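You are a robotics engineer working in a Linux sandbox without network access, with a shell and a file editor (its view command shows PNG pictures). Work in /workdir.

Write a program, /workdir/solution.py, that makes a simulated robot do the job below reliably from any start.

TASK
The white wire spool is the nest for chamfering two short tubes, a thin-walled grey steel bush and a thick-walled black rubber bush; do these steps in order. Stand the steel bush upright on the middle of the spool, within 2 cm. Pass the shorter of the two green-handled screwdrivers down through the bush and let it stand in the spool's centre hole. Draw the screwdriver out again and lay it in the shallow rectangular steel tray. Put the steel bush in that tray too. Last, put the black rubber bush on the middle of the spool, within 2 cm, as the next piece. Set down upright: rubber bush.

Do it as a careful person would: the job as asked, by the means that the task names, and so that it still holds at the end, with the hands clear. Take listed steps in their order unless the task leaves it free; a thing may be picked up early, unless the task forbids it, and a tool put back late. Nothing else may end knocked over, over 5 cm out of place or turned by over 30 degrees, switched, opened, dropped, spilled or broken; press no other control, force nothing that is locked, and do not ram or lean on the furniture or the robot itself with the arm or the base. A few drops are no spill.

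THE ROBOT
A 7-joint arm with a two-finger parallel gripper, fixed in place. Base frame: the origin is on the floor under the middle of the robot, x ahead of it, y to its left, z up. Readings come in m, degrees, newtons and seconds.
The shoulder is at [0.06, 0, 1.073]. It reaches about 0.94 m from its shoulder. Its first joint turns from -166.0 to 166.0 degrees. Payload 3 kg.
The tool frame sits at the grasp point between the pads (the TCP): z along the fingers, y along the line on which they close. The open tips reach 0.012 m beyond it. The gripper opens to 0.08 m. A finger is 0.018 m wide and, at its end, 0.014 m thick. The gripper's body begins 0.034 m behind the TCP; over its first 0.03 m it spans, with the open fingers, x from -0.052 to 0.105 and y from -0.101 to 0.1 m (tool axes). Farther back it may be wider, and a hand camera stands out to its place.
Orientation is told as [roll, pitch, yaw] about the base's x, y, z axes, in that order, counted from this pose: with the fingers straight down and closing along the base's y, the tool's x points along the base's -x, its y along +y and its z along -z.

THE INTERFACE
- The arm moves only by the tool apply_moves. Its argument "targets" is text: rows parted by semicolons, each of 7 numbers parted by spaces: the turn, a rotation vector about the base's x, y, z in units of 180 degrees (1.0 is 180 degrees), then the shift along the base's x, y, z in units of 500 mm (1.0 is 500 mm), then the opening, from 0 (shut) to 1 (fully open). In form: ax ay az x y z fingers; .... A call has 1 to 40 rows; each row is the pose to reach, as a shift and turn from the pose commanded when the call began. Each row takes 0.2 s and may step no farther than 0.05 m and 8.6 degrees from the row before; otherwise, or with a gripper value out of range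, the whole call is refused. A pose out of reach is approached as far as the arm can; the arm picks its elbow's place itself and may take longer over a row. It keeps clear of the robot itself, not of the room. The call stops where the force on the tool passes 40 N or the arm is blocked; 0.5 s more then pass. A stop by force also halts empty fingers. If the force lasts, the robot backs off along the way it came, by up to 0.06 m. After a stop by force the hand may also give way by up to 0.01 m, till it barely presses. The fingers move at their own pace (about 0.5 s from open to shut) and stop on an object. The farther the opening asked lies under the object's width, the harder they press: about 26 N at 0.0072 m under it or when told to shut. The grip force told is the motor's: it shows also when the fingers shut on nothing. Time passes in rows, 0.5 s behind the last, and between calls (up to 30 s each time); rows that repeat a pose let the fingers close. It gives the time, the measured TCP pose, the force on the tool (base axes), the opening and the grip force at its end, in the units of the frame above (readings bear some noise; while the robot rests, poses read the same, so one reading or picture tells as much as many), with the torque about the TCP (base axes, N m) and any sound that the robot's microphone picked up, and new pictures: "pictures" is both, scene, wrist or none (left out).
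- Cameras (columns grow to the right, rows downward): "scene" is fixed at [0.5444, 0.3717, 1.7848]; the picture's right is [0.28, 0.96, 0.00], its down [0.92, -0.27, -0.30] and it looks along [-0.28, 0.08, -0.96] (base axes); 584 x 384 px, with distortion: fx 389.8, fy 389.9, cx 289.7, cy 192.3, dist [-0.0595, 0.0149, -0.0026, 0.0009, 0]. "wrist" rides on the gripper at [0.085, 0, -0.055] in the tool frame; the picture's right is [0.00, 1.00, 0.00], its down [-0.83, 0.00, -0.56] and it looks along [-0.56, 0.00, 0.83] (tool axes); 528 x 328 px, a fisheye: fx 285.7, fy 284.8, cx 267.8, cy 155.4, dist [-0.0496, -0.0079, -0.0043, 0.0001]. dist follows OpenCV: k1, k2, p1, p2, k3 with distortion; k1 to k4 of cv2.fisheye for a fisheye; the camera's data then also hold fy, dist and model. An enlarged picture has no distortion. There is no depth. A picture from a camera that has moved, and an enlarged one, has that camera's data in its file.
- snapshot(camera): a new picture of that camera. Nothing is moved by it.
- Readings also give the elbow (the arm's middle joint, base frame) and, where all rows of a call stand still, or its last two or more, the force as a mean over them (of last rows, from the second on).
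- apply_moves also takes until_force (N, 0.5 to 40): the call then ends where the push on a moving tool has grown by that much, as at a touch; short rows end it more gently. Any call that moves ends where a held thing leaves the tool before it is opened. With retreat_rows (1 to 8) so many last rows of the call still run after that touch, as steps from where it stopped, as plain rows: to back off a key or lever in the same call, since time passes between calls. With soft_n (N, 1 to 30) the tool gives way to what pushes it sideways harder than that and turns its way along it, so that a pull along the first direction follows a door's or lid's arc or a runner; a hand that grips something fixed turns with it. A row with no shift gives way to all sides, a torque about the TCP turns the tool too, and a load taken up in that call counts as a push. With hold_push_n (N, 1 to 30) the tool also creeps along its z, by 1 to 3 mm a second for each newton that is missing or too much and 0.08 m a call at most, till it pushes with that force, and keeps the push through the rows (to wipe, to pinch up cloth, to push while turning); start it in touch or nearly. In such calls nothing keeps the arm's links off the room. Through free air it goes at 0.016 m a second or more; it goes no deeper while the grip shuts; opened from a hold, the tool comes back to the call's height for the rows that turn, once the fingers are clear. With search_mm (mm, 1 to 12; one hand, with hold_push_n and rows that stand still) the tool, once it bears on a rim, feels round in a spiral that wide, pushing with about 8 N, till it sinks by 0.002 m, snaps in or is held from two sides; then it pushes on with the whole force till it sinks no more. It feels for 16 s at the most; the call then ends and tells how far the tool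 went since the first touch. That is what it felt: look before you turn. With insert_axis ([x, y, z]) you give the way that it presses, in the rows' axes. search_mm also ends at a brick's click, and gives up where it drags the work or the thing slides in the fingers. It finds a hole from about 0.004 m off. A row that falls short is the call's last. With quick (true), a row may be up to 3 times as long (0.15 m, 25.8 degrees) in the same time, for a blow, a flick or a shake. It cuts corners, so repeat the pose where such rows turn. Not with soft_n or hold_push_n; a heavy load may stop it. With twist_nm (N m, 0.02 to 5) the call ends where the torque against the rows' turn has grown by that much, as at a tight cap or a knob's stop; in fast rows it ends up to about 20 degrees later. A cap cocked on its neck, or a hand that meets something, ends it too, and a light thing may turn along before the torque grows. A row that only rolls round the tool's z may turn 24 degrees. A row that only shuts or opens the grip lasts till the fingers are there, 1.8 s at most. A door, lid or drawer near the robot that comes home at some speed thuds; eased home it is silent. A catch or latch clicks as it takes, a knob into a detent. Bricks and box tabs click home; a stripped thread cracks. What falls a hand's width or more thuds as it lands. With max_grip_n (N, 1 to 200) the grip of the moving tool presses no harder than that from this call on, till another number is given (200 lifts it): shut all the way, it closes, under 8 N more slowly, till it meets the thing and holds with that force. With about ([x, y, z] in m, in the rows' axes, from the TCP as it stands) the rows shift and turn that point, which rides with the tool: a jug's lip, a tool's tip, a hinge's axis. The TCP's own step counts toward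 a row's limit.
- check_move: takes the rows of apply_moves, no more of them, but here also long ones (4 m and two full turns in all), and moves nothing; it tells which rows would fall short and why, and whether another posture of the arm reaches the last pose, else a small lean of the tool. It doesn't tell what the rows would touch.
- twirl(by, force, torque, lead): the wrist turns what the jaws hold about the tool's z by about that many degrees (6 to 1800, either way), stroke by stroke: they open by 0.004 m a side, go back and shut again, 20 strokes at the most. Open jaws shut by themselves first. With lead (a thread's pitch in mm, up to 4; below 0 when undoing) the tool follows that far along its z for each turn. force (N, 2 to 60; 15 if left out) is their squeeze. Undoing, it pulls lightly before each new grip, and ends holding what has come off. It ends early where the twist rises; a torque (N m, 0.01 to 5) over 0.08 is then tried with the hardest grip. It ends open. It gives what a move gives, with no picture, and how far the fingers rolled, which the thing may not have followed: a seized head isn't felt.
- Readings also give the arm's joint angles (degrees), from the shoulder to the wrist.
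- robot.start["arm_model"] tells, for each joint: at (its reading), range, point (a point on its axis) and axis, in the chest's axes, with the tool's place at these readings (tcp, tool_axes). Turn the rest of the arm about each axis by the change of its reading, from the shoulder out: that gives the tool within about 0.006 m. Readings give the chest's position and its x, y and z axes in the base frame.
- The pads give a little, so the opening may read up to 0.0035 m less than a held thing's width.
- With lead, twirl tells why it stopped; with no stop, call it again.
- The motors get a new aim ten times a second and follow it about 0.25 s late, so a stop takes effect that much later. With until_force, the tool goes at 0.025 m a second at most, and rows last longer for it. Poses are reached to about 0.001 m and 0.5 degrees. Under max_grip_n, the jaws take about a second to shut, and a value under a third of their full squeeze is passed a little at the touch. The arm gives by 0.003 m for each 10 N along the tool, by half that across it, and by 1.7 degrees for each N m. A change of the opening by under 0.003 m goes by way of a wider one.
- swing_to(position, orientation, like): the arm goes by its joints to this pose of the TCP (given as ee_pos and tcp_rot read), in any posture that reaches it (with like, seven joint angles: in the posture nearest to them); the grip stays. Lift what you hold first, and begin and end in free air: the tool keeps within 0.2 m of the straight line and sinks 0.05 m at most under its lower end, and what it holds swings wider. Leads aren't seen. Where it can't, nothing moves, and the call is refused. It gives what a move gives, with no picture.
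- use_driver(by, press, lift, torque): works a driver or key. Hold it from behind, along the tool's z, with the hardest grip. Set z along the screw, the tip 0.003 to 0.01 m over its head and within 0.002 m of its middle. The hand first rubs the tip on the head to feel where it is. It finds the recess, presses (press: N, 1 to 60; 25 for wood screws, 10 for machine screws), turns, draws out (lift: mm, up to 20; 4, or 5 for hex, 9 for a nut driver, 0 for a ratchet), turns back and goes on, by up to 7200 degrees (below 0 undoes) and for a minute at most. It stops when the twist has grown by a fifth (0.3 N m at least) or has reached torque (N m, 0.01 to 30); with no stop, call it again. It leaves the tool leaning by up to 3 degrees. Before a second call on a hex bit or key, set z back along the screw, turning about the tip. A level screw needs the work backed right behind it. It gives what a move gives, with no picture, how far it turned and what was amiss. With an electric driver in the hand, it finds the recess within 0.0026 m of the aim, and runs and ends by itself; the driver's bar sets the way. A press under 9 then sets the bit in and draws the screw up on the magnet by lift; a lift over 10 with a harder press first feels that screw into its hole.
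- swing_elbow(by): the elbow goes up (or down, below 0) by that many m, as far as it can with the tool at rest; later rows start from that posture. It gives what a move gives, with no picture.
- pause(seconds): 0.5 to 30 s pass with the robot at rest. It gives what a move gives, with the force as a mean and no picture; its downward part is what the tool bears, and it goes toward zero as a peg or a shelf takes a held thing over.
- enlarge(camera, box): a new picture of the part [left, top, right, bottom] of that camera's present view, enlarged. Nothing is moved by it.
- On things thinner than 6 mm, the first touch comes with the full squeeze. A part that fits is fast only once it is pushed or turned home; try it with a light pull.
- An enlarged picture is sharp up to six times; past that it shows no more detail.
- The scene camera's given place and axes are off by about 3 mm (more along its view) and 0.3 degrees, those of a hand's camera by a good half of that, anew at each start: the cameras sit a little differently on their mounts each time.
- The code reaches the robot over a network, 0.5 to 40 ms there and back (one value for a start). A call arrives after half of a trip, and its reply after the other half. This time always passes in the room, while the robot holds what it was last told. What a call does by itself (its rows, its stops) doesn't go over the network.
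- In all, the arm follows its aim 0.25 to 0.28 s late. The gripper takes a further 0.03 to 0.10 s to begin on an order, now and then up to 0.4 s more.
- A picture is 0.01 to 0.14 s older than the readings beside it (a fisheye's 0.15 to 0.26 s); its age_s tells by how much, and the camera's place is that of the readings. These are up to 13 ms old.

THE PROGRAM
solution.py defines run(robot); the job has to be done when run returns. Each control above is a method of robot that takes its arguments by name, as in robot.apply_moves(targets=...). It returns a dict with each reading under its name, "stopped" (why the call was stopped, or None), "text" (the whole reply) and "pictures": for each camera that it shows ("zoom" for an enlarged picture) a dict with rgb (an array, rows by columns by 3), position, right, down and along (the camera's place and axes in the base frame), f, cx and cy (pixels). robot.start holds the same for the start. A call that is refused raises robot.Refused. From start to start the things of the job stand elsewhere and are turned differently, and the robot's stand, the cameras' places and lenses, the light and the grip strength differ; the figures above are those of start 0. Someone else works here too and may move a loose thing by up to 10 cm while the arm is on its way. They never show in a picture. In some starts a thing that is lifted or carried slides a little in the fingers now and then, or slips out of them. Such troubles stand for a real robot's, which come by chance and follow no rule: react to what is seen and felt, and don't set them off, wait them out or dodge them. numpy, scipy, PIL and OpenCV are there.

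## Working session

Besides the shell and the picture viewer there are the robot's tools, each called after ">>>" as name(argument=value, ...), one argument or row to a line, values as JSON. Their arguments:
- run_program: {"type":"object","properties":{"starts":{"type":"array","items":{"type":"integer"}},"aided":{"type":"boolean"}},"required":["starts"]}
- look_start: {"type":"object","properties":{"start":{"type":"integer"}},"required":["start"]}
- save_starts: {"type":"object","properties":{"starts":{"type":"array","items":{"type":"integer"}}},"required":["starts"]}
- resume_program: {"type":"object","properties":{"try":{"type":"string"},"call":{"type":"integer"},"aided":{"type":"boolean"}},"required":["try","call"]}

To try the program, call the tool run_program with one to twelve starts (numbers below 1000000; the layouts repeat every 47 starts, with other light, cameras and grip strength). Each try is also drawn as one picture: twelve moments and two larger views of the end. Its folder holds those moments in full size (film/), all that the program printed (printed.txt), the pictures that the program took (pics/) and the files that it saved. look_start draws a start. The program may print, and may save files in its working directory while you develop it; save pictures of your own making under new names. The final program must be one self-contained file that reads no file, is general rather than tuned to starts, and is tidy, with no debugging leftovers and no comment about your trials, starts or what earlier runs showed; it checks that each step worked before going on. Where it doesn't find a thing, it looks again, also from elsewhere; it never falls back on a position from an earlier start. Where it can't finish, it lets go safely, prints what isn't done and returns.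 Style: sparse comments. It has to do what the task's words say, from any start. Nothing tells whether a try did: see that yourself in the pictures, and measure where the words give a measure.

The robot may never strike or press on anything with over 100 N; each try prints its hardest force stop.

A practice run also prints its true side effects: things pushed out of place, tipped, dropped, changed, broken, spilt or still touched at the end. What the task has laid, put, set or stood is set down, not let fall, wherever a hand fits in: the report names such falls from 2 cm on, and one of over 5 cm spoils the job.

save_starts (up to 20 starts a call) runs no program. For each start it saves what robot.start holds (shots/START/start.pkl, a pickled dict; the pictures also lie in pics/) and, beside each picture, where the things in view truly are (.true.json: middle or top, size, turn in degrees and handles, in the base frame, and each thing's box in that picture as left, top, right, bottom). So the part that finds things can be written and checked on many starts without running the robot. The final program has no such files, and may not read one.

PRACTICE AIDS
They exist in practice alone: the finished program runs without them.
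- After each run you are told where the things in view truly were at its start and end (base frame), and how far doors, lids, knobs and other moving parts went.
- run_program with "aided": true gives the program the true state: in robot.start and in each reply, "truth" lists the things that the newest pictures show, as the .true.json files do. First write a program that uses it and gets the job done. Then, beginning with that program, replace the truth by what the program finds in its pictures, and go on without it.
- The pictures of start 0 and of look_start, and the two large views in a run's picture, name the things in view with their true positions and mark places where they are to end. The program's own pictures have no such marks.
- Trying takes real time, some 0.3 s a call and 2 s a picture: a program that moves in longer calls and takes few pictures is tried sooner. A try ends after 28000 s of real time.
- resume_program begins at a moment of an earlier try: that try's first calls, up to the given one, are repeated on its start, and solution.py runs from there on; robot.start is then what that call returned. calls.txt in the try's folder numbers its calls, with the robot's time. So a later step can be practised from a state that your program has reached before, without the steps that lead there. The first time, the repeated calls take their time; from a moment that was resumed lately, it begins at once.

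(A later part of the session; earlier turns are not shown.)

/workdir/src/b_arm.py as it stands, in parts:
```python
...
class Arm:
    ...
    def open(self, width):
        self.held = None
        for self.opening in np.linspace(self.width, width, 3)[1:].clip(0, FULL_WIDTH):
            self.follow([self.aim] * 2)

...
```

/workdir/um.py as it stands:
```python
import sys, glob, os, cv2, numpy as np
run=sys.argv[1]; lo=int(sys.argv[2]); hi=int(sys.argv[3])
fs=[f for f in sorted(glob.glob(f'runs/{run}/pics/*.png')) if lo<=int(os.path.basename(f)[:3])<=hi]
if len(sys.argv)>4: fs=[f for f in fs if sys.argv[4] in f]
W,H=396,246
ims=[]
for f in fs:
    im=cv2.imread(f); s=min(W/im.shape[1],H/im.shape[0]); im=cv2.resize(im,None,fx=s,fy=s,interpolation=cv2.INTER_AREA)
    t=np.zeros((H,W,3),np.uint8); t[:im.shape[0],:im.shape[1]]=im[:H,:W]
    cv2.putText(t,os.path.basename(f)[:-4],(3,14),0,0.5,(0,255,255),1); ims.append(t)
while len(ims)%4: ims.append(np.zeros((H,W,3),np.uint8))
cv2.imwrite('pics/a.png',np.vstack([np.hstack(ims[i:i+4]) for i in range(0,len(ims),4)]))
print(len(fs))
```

View /workdir/pics/a.png

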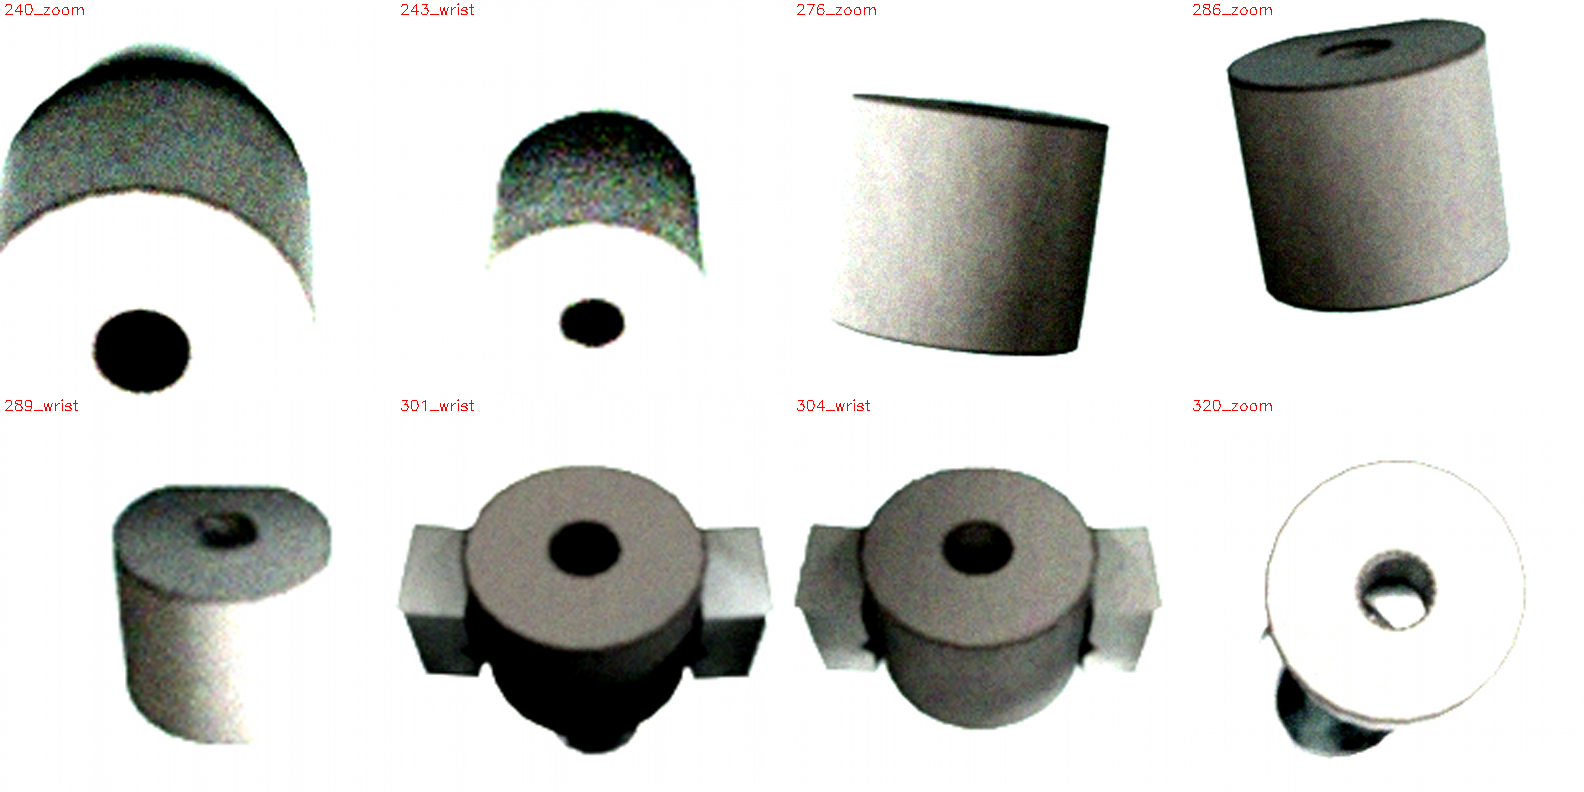

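```bash
cd /workdir && python - <<'E'
import cv2,numpy as np,glob,json,os
ims=[]
for s in (294,296,297,300,301,302,304,305):
    fs=sorted(glob.glob(f'runs/022_start{s}/pics/*.png'))
    # the look at the rubber on the spool: 4 looks before the end
    ws=[f for f in fs if 'wrist' in f]
    w=ws[-4]; i=fs.index(w); f=fs[i+1] if 'zoom' in fs[i+1] else w
    im=cv2.imread(f).astype(np.float32); g=cv2.GaussianBlur(im.mean(2),(0,0),3)
    h,w=g.shape; m=g.copy(); m[:h//5]=255; m[int(h*.68):]=255; m[:,:int(w*.3)]=255; m[:,int(w*.7):]=255
    from scipy import ndimage
    d=cv2.distanceTransform(ndimage.binary_fill_holes(m<80).astype(np.uint8),cv2.DIST_L2,3); y,x=np.unravel_index(d.argmax(),d.shape); r=int(max(15,d.max()*1.5))
    c=cv2.copyMakeBorder(im,r,r,r,r,cv2.BORDER_REPLICATE)[y:y+2*r,x:x+2*r]
    v=np.median(im[y-r//3:y+r//3,x-r//3:x+r//3]); c=np.clip(c/v*140,0,255)
    c=cv2.resize(c,(396,396),interpolation=cv2.INTER_CUBIC).clip(0,255).astype(np.uint8); cv2.putText(c,f'{s} '+os.path.basename(f),(3,14),0,.5,(0,0,255),1); ims.append(c)
cv2.imwrite('pics/a.png',np.vstack([np.hstack(ims[:4]),np.hstack(ims[4:])]))
E
```

```text
(no output)
```

View /workdir/pics/a.png

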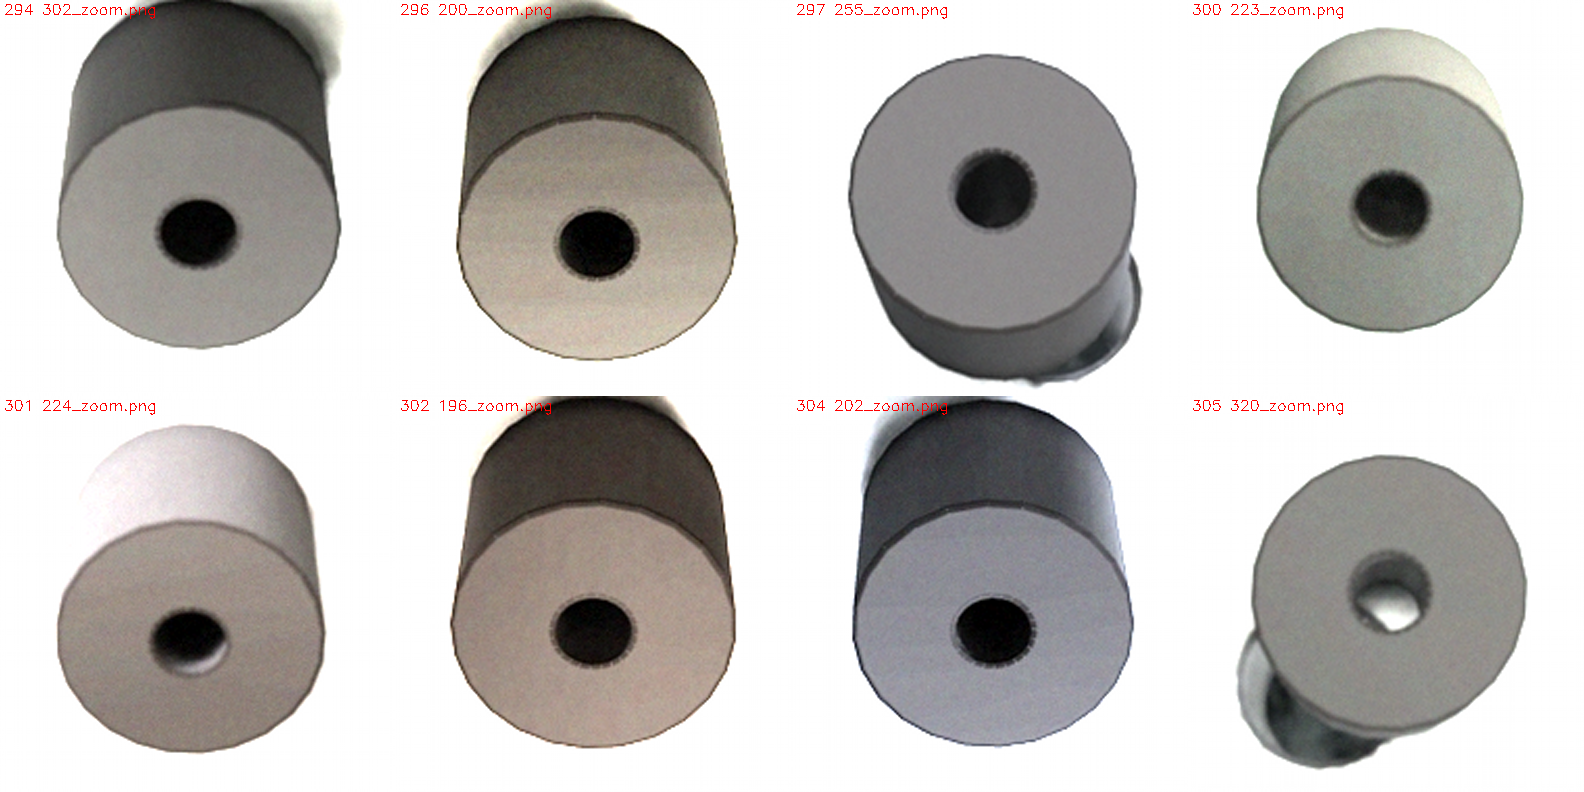

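```bash
cd /workdir && cat > stood.py <<'E'
import sys, glob, os, cv2, numpy as np
W,H=396,246; ims=[]
for d in sorted(glob.glob(f'runs/{sys.argv[1]}_*'),key=lambda d:int(d.split('start')[1])):
    calls=[l.split() for l in open(d+'/calls.txt') if l[0].isdigit()]
    fs=[f for f in sorted(glob.glob(d+'/pics/*.png'),key=lambda f:int(os.path.basename(f).split('_')[0])) if not os.path.basename(f).startswith('000')]
    shots=[i for i,c in enumerate(calls) if c[-1] in('snapshot','enlarge')]
    assert len(shots)==len(fs),(d,len(shots),len(fs))
    ps=[i for i,c in enumerate(calls) if c[-1]=='pause']
    f=fs[shots.index(ps[-1]+1)]
    im=cv2.resize(cv2.imread(f),(W,H),interpolation=cv2.INTER_AREA)
    cv2.putText(im,d[9:]+f' pauses {len(ps)} t={calls[ps[-1]][1]}',(3,14),0,0.5,(0,255,255),1); ims.append(im)
while len(ims)%4: ims.append(np.zeros((H,W,3),np.uint8))
cv2.imwrite('pics/a.png',np.vstack([np.hstack(ims[i:i+4]) for i in range(0,len(ims),4)]))
E
python stood.py 022
```

```text
(no output)
```

View /workdir/pics/a.png

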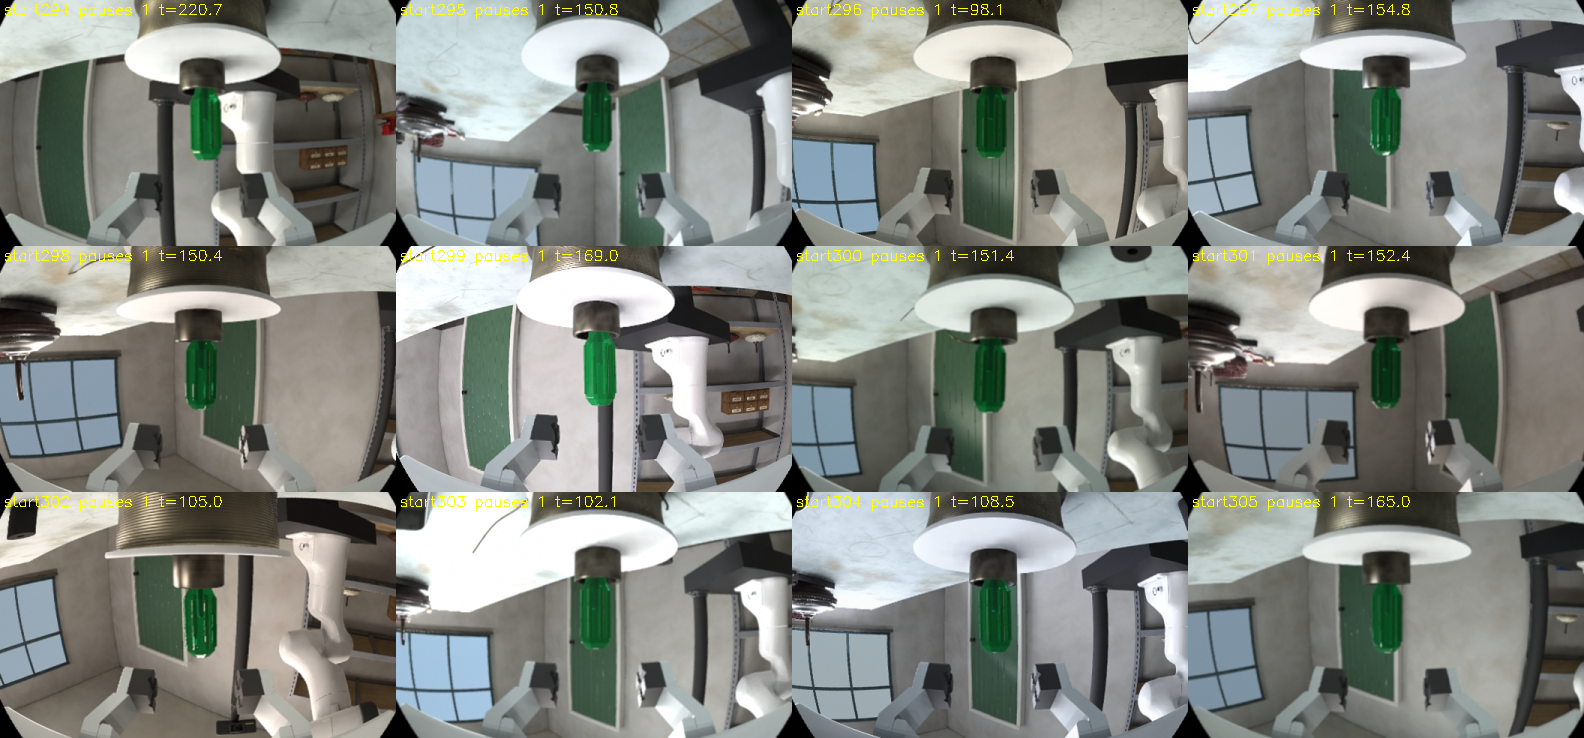

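>>> run_program(
  starts=[306,307,308,309,310,311,312,313,314,315,316,317],
  aided=false,
)

```text
start 306: the program ran to its end; ended at 224 s after 163 calls; force stops 0; side effects: none; picture: runs/023_start306/film.png
truly, at the start (base frame, m): steel bush middle [0.173, 0.8, 0.77], turned 151.0 degrees; winding wire spool middle [0.467, 0.471, 0.787], turned 161.0 degrees; short screwdriver middle [0.244, 0.621, 0.77], turned -46.0 degrees; parts tray top [0.548, 0.713, 0.764], turned -137.0 degrees; hard rubber bush middle [0.632, 0.293, 0.773], turned -67.0 degrees
truly, at the end (base frame, m): steel bush middle [0.518, 0.638, 0.774], turned 46.0 degrees; winding wire spool middle [0.467, 0.471, 0.787], turned 161.0 degrees; short screwdriver middle [0.549, 0.712, 0.774], turned 43.0 degrees; parts tray top [0.546, 0.711, 0.764], turned -137.0 degrees; hard rubber bush middle [0.467, 0.471, 0.828], turned -37.0 degrees; winding wire middle [0.531, 0.528, 0.778]; parts tray middle [0.546, 0.711, 0.772], turned -137.0 degrees; plastic tub middle [0.785, 0.488, 0.803], turned 135.0 degrees; slot insulating paper middle [0.751, 0.734, 0.76], its own corners [[0.794, 0.756, 0.76], [0.72, 0.771, 0.76], [0.708, 0.712, 0.76], [0.781, 0.697, 0.76]], 100% lying open; leather wallet middle [0.842, 0.683, 0.774], turned 121.0 degrees; finned motor housing middle [0.726, 0.888, 0.827], turned 135.0 degrees; thin screwdriver middle [0.527, 0.917, 0.766], turned -98.0 degrees
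truly, parts that move: combination pliers handle turns from 0 (shut) to 32 (open) degrees: 0 at the start, 0 to 0 on the way, 0 at the end; tare key slides from 0 (shut) to 2 (open) mm: -0 at the start, -0 to -0 on the way, -0 at the end

start 307: the program ran to its end; ended at 271 s after 183 calls; force stops 0; side effects: none; picture: runs/023_start307/film.png
truly, at the start (base frame, m): steel bush middle [0.222, 0.57, 0.77], turned -168.0 degrees; winding wire spool middle [0.379, 0.496, 0.789], turned 140.0 degrees; short screwdriver middle [0.313, 0.405, 0.77], turned -64.0 degrees; parts tray top [0.488, 0.61, 0.764], turned -51.0 degrees; hard rubber bush middle [0.438, 0.358, 0.773], turned 17.0 degrees
truly, at the end (base frame, m): steel bush middle [0.487, 0.559, 0.774], turned -128.0 degrees; winding wire spool middle [0.378, 0.496, 0.789], turned 140.0 degrees; short screwdriver middle [0.495, 0.61, 0.774], turned 154.0 degrees; parts tray top [0.488, 0.61, 0.764], turned -51.0 degrees; hard rubber bush middle [0.376, 0.495, 0.829], turned 18.0 degrees; parts tray middle [0.488, 0.61, 0.772], turned -51.0 degrees; winding wire middle [0.383, 0.53, 0.764]; plastic tub middle [0.75, 0.453, 0.803], turned 135.0 degrees; slot insulating paper middle [0.716, 0.699, 0.76], its own corners [[0.758, 0.72, 0.76], [0.685, 0.736, 0.76], [0.673, 0.677, 0.76], [0.746, 0.662, 0.76]], 100% lying open; finned motor housing middle [0.691, 0.853, 0.827], turned 135.0 degrees; leather wallet middle [0.806, 0.647, 0.774], turned 121.0 degrees; thin screwdriver middle [0.491, 0.882, 0.766], turned -98.0 degrees; hexagonal pot middle [0.444, 0.96, 0.78], turned 141.0 degrees
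truly, parts that move: combination pliers handle turns from 0 (shut) to 32 (open) degrees: 0 at the start, 0 to 0 on the way, 0 at the end

start 308: the program ran to its end; ended at 243 s after 171 calls; force stops 0; side effects: none; picture: runs/023_start308/film.png
truly, at the start (base frame, m): steel bush middle [0.205, 0.583, 0.77], turned 134.0 degrees; winding wire spool middle [0.293, 0.453, 0.787], turned -34.0 degrees; short screwdriver middle [0.09, 0.716, 0.77], turned -30.0 degrees; parts tray top [0.482, 0.647, 0.764], turned -4.0 degrees; hard rubber bush middle [0.637, 0.333, 0.773], turned -82.0 degrees; winding wire middle [0.188, 0.445, 0.76]
truly, at the end (base frame, m): steel bush middle [0.442, 0.613, 0.774], turned 52.0 degrees; winding wire spool middle [0.293, 0.453, 0.787], turned -34.0 degrees; short screwdriver middle [0.48, 0.647, 0.774], turned -3.0 degrees; parts tray top [0.482, 0.647, 0.764], turned -4.0 degrees; hard rubber bush middle [0.292, 0.452, 0.828], turned -49.0 degrees; parts tray middle [0.482, 0.647, 0.772], turned -4.0 degrees; plastic tub middle [0.714, 0.488, 0.803], turned 135.0 degrees; slot insulating paper middle [0.68, 0.734, 0.76], its own corners [[0.723, 0.756, 0.76], [0.65, 0.771, 0.76], [0.637, 0.712, 0.76], [0.711, 0.697, 0.76]], 100% lying open; winding wire middle [0.188, 0.445, 0.76]; finned motor housing middle [0.655, 0.888, 0.827], turned 135.0 degrees; leather wallet middle [0.771, 0.683, 0.774], turned 121.0 degrees; thin screwdriver middle [0.456, 0.917, 0.766], turned -98.0 degrees; hexagonal pot middle [0.409, 0.996, 0.78], turned 141.0 degrees
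truly, parts that move: combination pliers handle turns from 0 (shut) to 32 (open) degrees: 0 at the start, 0 to 0 on the way, 0 at the end; tare key slides from 0 (shut) to 2 (open) mm: -0 at the start, -0 to -0 on the way, -0 at the end

start 309: the program ran to its end; ended at 220 s after 172 calls; force stops 0; side effects: none; picture: runs/023_start309/film.png
truly, at the start (base frame, m): steel bush middle [0.417, 0.37, 0.77], turned -54.0 degrees; winding wire spool middle [0.485, 0.127, 0.787], turned -38.0 degrees; short screwdriver middle [0.45, 0.688, 0.77], turned 73.0 degrees; parts tray top [0.686, 0.116, 0.764], turned -69.0 degrees; hard rubber bush middle [0.565, -0.071, 0.773], turned -40.0 degrees; winding wire middle [0.38, 0.126, 0.759]
truly, at the end (base frame, m): steel bush middle [0.739, 0.099, 0.774], turned 132.0 degrees; winding wire spool middle [0.485, 0.127, 0.787], turned -38.0 degrees; short screwdriver middle [0.689, 0.118, 0.774], turned -94.0 degrees; parts tray top [0.686, 0.116, 0.764], turned -69.0 degrees; hard rubber bush middle [0.485, 0.127, 0.828], turned -13.0 degrees; parts tray middle [0.686, 0.116, 0.772], turned -69.0 degrees; plastic tub middle [0.8, -0.11, 0.803], turned 90.0 degrees; slot insulating paper middle [0.95, 0.088, 0.76], its own corners [[0.996, 0.073, 0.76], [0.955, 0.136, 0.76], [0.904, 0.103, 0.76], [0.945, 0.041, 0.76]], 100% lying open; leather wallet middle [0.978, -0.012, 0.774], turned 76.0 degrees; finned motor housing middle [1.042, 0.215, 0.827], turned 90.0 degrees; thin screwdriver middle [0.921, 0.376, 0.766], turned -143.0 degrees
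truly, parts that move: tare key slides from 0 (shut) to 2 (open) mm: -0 at the start, -0 to -0 on the way, -0 at the end; combination pliers handle turns from 0 (shut) to 32 (open) degrees: 0 at the start, 0 to 0 on the way, 0 at the end

start 310: the program ran to its end; ended at 242 s after 185 calls; force stops 0; side effects: none; picture: runs/023_start310/film.png
truly, at the start (base frame, m): steel bush middle [0.368, 0.583, 0.77], turned -115.0 degrees; winding wire spool middle [0.283, 0.423, 0.787], turned -139.0 degrees; short screwdriver middle [0.176, 0.547, 0.77], turned -27.0 degrees; parts tray top [0.517, 0.619, 0.764], turned 130.0 degrees; hard rubber bush middle [0.444, 0.328, 0.773], turned 123.0 degrees; winding wire middle [0.31, 0.533, 0.776]
truly, at the end (base frame, m): steel bush middle [0.515, 0.571, 0.774], turned 136.0 degrees; winding wire spool middle [0.283, 0.423, 0.787], turned -139.0 degrees; short screwdriver middle [0.52, 0.623, 0.774], turned -24.0 degrees; parts tray top [0.517, 0.619, 0.764], turned 130.0 degrees; hard rubber bush middle [0.282, 0.423, 0.828], turned 152.0 degrees; parts tray middle [0.517, 0.619, 0.772], turned 130.0 degrees; winding wire middle [0.31, 0.533, 0.776]; plastic tub middle [0.714, 0.488, 0.803], turned 135.0 degrees; slot insulating paper middle [0.68, 0.734, 0.76], its own corners [[0.723, 0.756, 0.76], [0.65, 0.771, 0.76], [0.637, 0.712, 0.76], [0.711, 0.697, 0.76]], 100% lying open; leather wallet middle [0.771, 0.683, 0.774], turned 121.0 degrees; finned motor housing middle [0.655, 0.888, 0.827], turned 135.0 degrees; thin screwdriver middle [0.456, 0.917, 0.766], turned -98.0 degrees
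truly, parts that move: combination pliers handle turns from 0 (shut) to 32 (open) degrees: 0 at the start, 0 to 0 on the way, 0 at the end

start 311: the program ran to its end; ended at 315 s after 241 calls; force stops 0; side effects: none; picture: runs/023_start311/film.png
truly, at the start (base frame, m): steel bush middle [0.184, 0.526, 0.77], turned 169.0 degrees; winding wire spool middle [0.382, 0.482, 0.787], turned -22.0 degrees; short screwdriver middle [-0.011, 0.783, 0.77], turned 78.0 degrees; parts tray top [0.538, 0.62, 0.764], turned 156.0 degrees; hard rubber bush middle [0.489, 0.314, 0.773], turned -131.0 degrees; winding wire middle [0.255, 0.549, 0.784]
truly, at the end (base frame, m): steel bush middle [0.491, 0.603, 0.774], turned 67.0 degrees; winding wire spool middle [0.382, 0.482, 0.787], turned -22.0 degrees; short screwdriver middle [0.536, 0.623, 0.774], turned 132.0 degrees; parts tray top [0.538, 0.62, 0.764], turned 156.0 degrees; hard rubber bush middle [0.382, 0.48, 0.828], turned -15.0 degrees; parts tray middle [0.538, 0.62, 0.772], turned 156.0 degrees; winding wire middle [0.255, 0.549, 0.784]; slot insulating paper middle [0.716, 0.699, 0.76], its own corners [[0.758, 0.72, 0.76], [0.685, 0.736, 0.76], [0.673, 0.677, 0.76], [0.746, 0.662, 0.76]], 100% lying open; finned motor housing middle [0.691, 0.853, 0.827], turned 135.0 degrees; plastic tub middle [0.75, 0.453, 0.803], turned 135.0 degrees; thin screwdriver middle [0.491, 0.882, 0.766], turned -98.0 degrees; leather wallet middle [0.806, 0.647, 0.774], turned 121.0 degrees; hexagonal pot middle [0.444, 0.96, 0.78], turned 141.0 degrees
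truly, parts that move: tare key slides from 0 (shut) to 2 (open) mm: -0 at the start, -0 to -0 on the way, -0 at the end; combination pliers handle turns from 0 (shut) to 32 (open) degrees: 0 at the start, 0 to 0 on the way, 0 at the end
the rubber bush met something on its way down; trying again
the rubber bush met something on its way down; trying again
the rubber bush met something on its way down; trying again

start 312: the program ran to its end; ended at 318 s after 226 calls; force stops 0; side effects: none; picture: runs/023_start312/film.png
truly, at the start (base frame, m): steel bush middle [0.127, 0.54, 0.77], turned 161.0 degrees; winding wire spool middle [0.256, 0.475, 0.787], turned -90.0 degrees; short screwdriver middle [0.239, 0.679, 0.77], turned -135.0 degrees; parts tray top [0.547, 0.619, 0.764], turned -67.0 degrees; hard rubber bush middle [0.506, 0.253, 0.773], turned -114.0 degrees; winding wire middle [0.271, 0.615, 0.773]
truly, at the end (base frame, m): steel bush middle [0.503, 0.641, 0.774], turned 49.0 degrees; winding wire spool middle [0.256, 0.475, 0.787], turned -90.0 degrees; short screwdriver middle [0.553, 0.623, 0.774], turned 88.0 degrees; parts tray top [0.547, 0.619, 0.764], turned -67.0 degrees; hard rubber bush middle [0.254, 0.475, 0.828], turned -54.0 degrees; parts tray middle [0.547, 0.619, 0.772], turned -67.0 degrees; winding wire middle [0.271, 0.615, 0.773]; slot insulating paper middle [0.716, 0.699, 0.76], its own corners [[0.758, 0.72, 0.76], [0.685, 0.736, 0.76], [0.673, 0.677, 0.76], [0.746, 0.662, 0.76]], 100% lying open; finned motor housing middle [0.691, 0.853, 0.827], turned 135.0 degrees; thin screwdriver middle [0.491, 0.882, 0.766], turned -98.0 degrees; plastic tub middle [0.75, 0.453, 0.803],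 turned 135.0 degrees; leather wallet middle [0.806, 0.647, 0.774], turned 121.0 degrees; hexagonal pot middle [0.444, 0.96, 0.78], turned 141.0 degrees; combination pliers handle middle [0.327, 0.974, 0.767], turned to 0.0 degrees (shut 0.0, open 32.0); combination pliers middle [0.309, 0.965, 0.767], turned -99.0 degrees
truly, parts that move: combination pliers handle turns from 0 (shut) to 32 (open) degrees: 0 at the start, 0 to 0 on the way, 0 at the end

start 313: the program ran to its end; ended at 483 s after 399 calls; force stops 0; side effects: spare bushes tipped; picture: runs/023_start313/film.png
truly, at the start (base frame, m): steel bush middle [0.122, 0.781, 0.77], turned -16.0 degrees; winding wire spool middle [0.431, 0.437, 0.788], turned 170.0 degrees; short screwdriver middle [0.067, 0.612, 0.77], turned 171.0 degrees; parts tray top [0.403, 0.7, 0.764], turned -45.0 degrees; hard rubber bush middle [0.591, 0.386, 0.773], turned 54.0 degrees
truly, at the end (base frame, m): steel bush middle [0.35, 0.704, 0.774], turned 8.0 degrees; winding wire spool middle [0.43, 0.437, 0.788], turned 170.0 degrees; short screwdriver middle [0.4, 0.703, 0.774], turned 109.0 degrees; parts tray top [0.403, 0.7, 0.764], turned -45.0 degrees; hard rubber bush middle [0.429, 0.437, 0.829], turned 142.0 degrees; parts tray middle [0.403, 0.7, 0.772], turned -45.0 degrees; winding wire middle [0.469, 0.495, 0.768]; thin screwdriver middle [0.456, 0.917, 0.766], turned -98.0 degrees; grey fan top cover middle [0.167, 0.976, 0.833], turned 175.0 degrees; grey fan stator middle [0.167, 0.976, 0.853], turned 175.0 degrees; hexagonal pot middle [0.409, 0.996, 0.78], turned 141.0 degrees; grey fan bottom cover middle [0.167, 0.976, 0.794], turned 175.0 degrees; combination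 pliers handle middle [0.291, 1.009, 0.767], turned to 0.0 degrees (shut 0.0, open 32.0); combination pliers middle [0.274, 1.0, 0.767], turned -99.0 degrees; finned motor housing middle [0.655, 0.888, 0.827], turned 135.0 degrees; slot insulating paper middle [0.68, 0.734, 0.76], its own corners [[0.723, 0.756, 0.76], [0.65, 0.771, 0.76], [0.637, 0.712, 0.76], [0.711, 0.697, 0.76]], 100% lying open
truly, parts that move: combination pliers handle turns from 0 (shut) to 32 (open) degrees: 0 at the start, 0 to 0 on the way, 0 at the end; tare key slides from 0 (shut) to 2 (open) mm: -0 at the start, -0 to -0 on the way, -0 at the end
the steel bush slipped out of the fingers; trying again
the steel bush slipped out of the fingers; trying again
the steel bush slipped out of the fingers; trying again
the rubber bush slipped out of the fingers; trying again
the rubber bush slipped out of the fingers; trying again

start 314: the program ran to its end; ended at 245 s after 177 calls; force stops 0; side effects: none; picture: runs/023_start314/film.png
truly, at the start (base frame, m): steel bush middle [0.27, 0.709, 0.77], turned -131.0 degrees; winding wire spool middle [0.24, 0.485, 0.787], turned -169.0 degrees; short screwdriver middle [0.064, 0.645, 0.77], turned 154.0 degrees; parts tray top [0.486, 0.695, 0.764], turned 154.0 degrees; hard rubber bush middle [0.337, 0.364, 0.773], turned -103.0 degrees; winding wire middle [0.301, 0.567, 0.776]
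truly, at the end (base frame, m): steel bush middle [0.501, 0.647, 0.774], turned 115.0 degrees; winding wire spool middle [0.24, 0.485, 0.787], turned -169.0 degrees; short screwdriver middle [0.487, 0.696, 0.774], turned 0.0 degrees; parts tray top [0.486, 0.695, 0.764], turned 154.0 degrees; hard rubber bush middle [0.242, 0.484, 0.828], turned -72.0 degrees; parts tray middle [0.486, 0.695, 0.772], turned 154.0 degrees; winding wire middle [0.301, 0.567, 0.776]; slot insulating paper middle [0.645, 0.769, 0.76], its own corners [[0.688, 0.791, 0.76], [0.614, 0.806, 0.76], [0.602, 0.748, 0.76], [0.675, 0.732, 0.76]], 100% lying open; plastic tub middle [0.679, 0.523, 0.803], turned 135.0 degrees; finned motor housing middle [0.62, 0.924, 0.827], turned 135.0 degrees; leather wallet middle [0.736, 0.718, 0.774], turned 121.0 degrees; thin screwdriver middle [0.421, 0.952, 0.766], turned -98.0 degrees; hexagonal pot middle [0.373, 1.031, 0.78], turned 141.0 degrees
truly, parts that move: combination pliers handle turns from 0 (shut) to 32 (open) degrees: 0 at the start, 0 to 0 on the way, 0 at the end

start 315: the program ran to its end; ended at 221 s after 169 calls; force stops 0; side effects: none; picture: runs/023_start315/film.png
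truly, at the start (base frame, m): steel bush middle [0.211, 0.631, 0.77], turned 180.0 degrees; winding wire spool middle [0.132, 0.554, 0.787], turned 125.0 degrees; short screwdriver middle [0.012, 0.701, 0.77], turned 26.0 degrees; parts tray top [0.409, 0.684, 0.764], turned 157.0 degrees; hard rubber bush middle [0.448, 0.216, 0.773], turned 171.0 degrees; winding wire middle [0.23, 0.539, 0.778]
truly, at the end (base frame, m): steel bush middle [0.423, 0.627, 0.774], turned 82.0 degrees; winding wire spool middle [0.132, 0.554, 0.787], turned 125.0 degrees; short screwdriver middle [0.41, 0.684, 0.774], turned 2.0 degrees; parts tray top [0.409, 0.684, 0.764], turned 157.0 degrees; hard rubber bush middle [0.13, 0.555, 0.828], turned -134.0 degrees; parts tray middle [0.409, 0.684, 0.772], turned 157.0 degrees; winding wire middle [0.23, 0.539, 0.778]; thin screwdriver middle [0.491, 0.882, 0.766], turned -98.0 degrees; slot insulating paper middle [0.716, 0.699, 0.76], its own corners [[0.758, 0.72, 0.76], [0.685, 0.736, 0.76], [0.673, 0.677, 0.76], [0.746, 0.662, 0.76]], 100% lying open; finned motor housing middle [0.691, 0.853, 0.827], turned 135.0 degrees; hexagonal pot middle [0.444, 0.96, 0.78], turned 141.0 degrees; plastic tub middle [0.75, 0.453, 0.803], turned 135.0 degrees; grey fan top cover middle [0.202, 0.94, 0.833], turned 175.0 degrees; grey fan stator middle [0.202, 0.94, 0.853], turned 175.0 degrees; combination pliers handle middle [0.327, 0.974, 0.767], turned to 0.0 degrees (shut 0.0, open 32.0); grey fan bottom cover middle [0.202, 0.94, 0.794], turned 175.0 degrees
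truly, parts that move: combination pliers handle turns from 0 (shut) to 32 (open) degrees: 0 at the start, 0 to 0 on the way, 0 at the end; tare key slides from 0 (shut) to 2 (open) mm: -0 at the start, -0 to -0 on the way, -0 at the end

start 316: the program ran to its end; ended at 233 s after 189 calls; force stops 0; side effects: none; picture: runs/023_start316/film.png
truly, at the start (base frame, m): steel bush middle [0.351, 0.59, 0.77], turned 18.0 degrees; winding wire spool middle [0.214, 0.573, 0.787], turned -49.0 degrees; short screwdriver middle [0.263, 0.798, 0.77], turned 30.0 degrees; parts tray top [0.575, 0.596, 0.764], turned -126.0 degrees; hard rubber bush middle [0.678, 0.329, 0.773], turned 163.0 degrees; winding wire middle [0.11, 0.591, 0.76]
truly, at the end (base frame, m): steel bush middle [0.588, 0.542, 0.774], turned -45.0 degrees; winding wire spool middle [0.214, 0.573, 0.787], turned -49.0 degrees; short screwdriver middle [0.576, 0.596, 0.774], turned 29.0 degrees; parts tray top [0.575, 0.596, 0.764], turned -126.0 degrees; hard rubber bush middle [0.214, 0.572, 0.828], turned -151.0 degrees; parts tray middle [0.575, 0.596, 0.772], turned -126.0 degrees; plastic tub middle [0.75, 0.523, 0.803], turned 135.0 degrees; slot insulating paper middle [0.716, 0.769, 0.76], its own corners [[0.758, 0.791, 0.76], [0.685, 0.806, 0.76], [0.673, 0.748, 0.76], [0.746, 0.732, 0.76]], 100% lying open; leather wallet middle [0.806, 0.718, 0.774], turned 121.0 degrees; finned motor housing middle [0.691, 0.924, 0.827], turned 135.0 degrees
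truly, parts that move: combination pliers handle turns from 0 (shut) to 32 (open) degrees: 0 at the start, 0 to 0 on the way, 0 at the end

start 317: the program ran to its end; ended at 248 s after 187 calls; force stops 0; side effects: none; picture: runs/023_start317/film.png
truly, at the start (base frame, m): steel bush middle [0.599, 0.406, 0.77], turned 69.0 degrees; winding wire spool middle [0.541, 0.222, 0.787], turned -1.0 degrees; short screwdriver middle [0.4, 0.576, 0.77], turned 90.0 degrees; parts tray top [0.725, 0.116, 0.764], turned 94.0 degrees; hard rubber bush middle [0.414, -0.004, 0.773], turned -118.0 degrees; winding wire middle [0.519, 0.296, 0.772]
truly, at the end (base frame, m): steel bush middle [0.767, 0.083, 0.774], turned -3.0 degrees; winding wire spool middle [0.541, 0.222, 0.787], turned -1.0 degrees; short screwdriver middle [0.701, 0.09, 0.774], turned -112.0 degrees; parts tray top [0.725, 0.116, 0.764], turned 94.0 degrees; hard rubber bush middle [0.541, 0.223, 0.828], turned -90.0 degrees; parts tray middle [0.725, 0.116, 0.772], turned 94.0 degrees; slot insulating paper middle [0.95, 0.038, 0.76], its own corners [[0.996, 0.023, 0.76], [0.955, 0.086, 0.76], [0.904, 0.053, 0.76], [0.945, -0.01, 0.76]], 100% lying open; plastic tub middle [0.8, -0.16, 0.803], turned 90.0 degrees; finned motor housing middle [1.042, 0.165, 0.827], turned 90.0 degrees; leather wallet middle [0.978, -0.062, 0.774], turned 76.0 degrees; winding wire middle [0.519, 0.296, 0.772]; thin screwdriver middle [0.921, 0.326, 0.766], turned -143.0 degrees; hexagonal pot middle [0.943, 0.415, 0.78], turned 96.0 degrees
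truly, parts that move: combination pliers handle turns from 0 (shut) to 32 (open) degrees: 0 at the start, 0 to 0 on the way, 0 at the end; tare key slides from 0 (shut) to 2 (open) mm: -0 at the start, -0 to -0 on the way, -0 at the end
```

```bash
cd /workdir && ls runs/023_start313/pics | grep png | tail -44 | tr '\n' ' '; python um.py 023_start313 345 500; cp pics/a.png pics/b.png; echo;  ls runs/023_start311/pics | grep png | tail -24 | tr '\n' ' '; python um.py 023_start311 180 500
```

```text
275_wrist.png 278_wrist.png 283_wrist.png 286_wrist.png 293_wrist.png 296_wrist.png 308_wrist.png 311_wrist.png 312_zoom.png 315_wrist.png 327_wrist.png 337_wrist.png 338_zoom.png 341_wrist.png 342_zoom.png 346_wrist.png 357_wrist.png 358_zoom.png 361_wrist.png 364_wrist.png 365_zoom.png 369_wrist.png 382_wrist.png 383_zoom.png 384_zoom.png 385_zoom.png 386_zoom.png 387_zoom.png 388_zoom.png 392_wrist.png 393_zoom.png 394_zoom.png 397_wrist.png 398_zoom.png 401_wrist.png 402_zoom.png 405_wrist.png 414_wrist.png 426_wrist.png 427_zoom.png 430_wrist.png 433_wrist.png 436_wrist.png 437_zoom.png 29

163_wrist.png 164_zoom.png 168_wrist.png 169_zoom.png 172_wrist.png 184_wrist.png 192_wrist.png 195_wrist.png 203_wrist.png 206_wrist.png 217_wrist.png 227_wrist.png 228_zoom.png 232_wrist.png 235_wrist.png 236_zoom.png 239_wrist.png 249_wrist.png 261_wrist.png 262_zoom.png 265_wrist.png 268_wrist.png 271_wrist.png 272_zoom.png 19
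```

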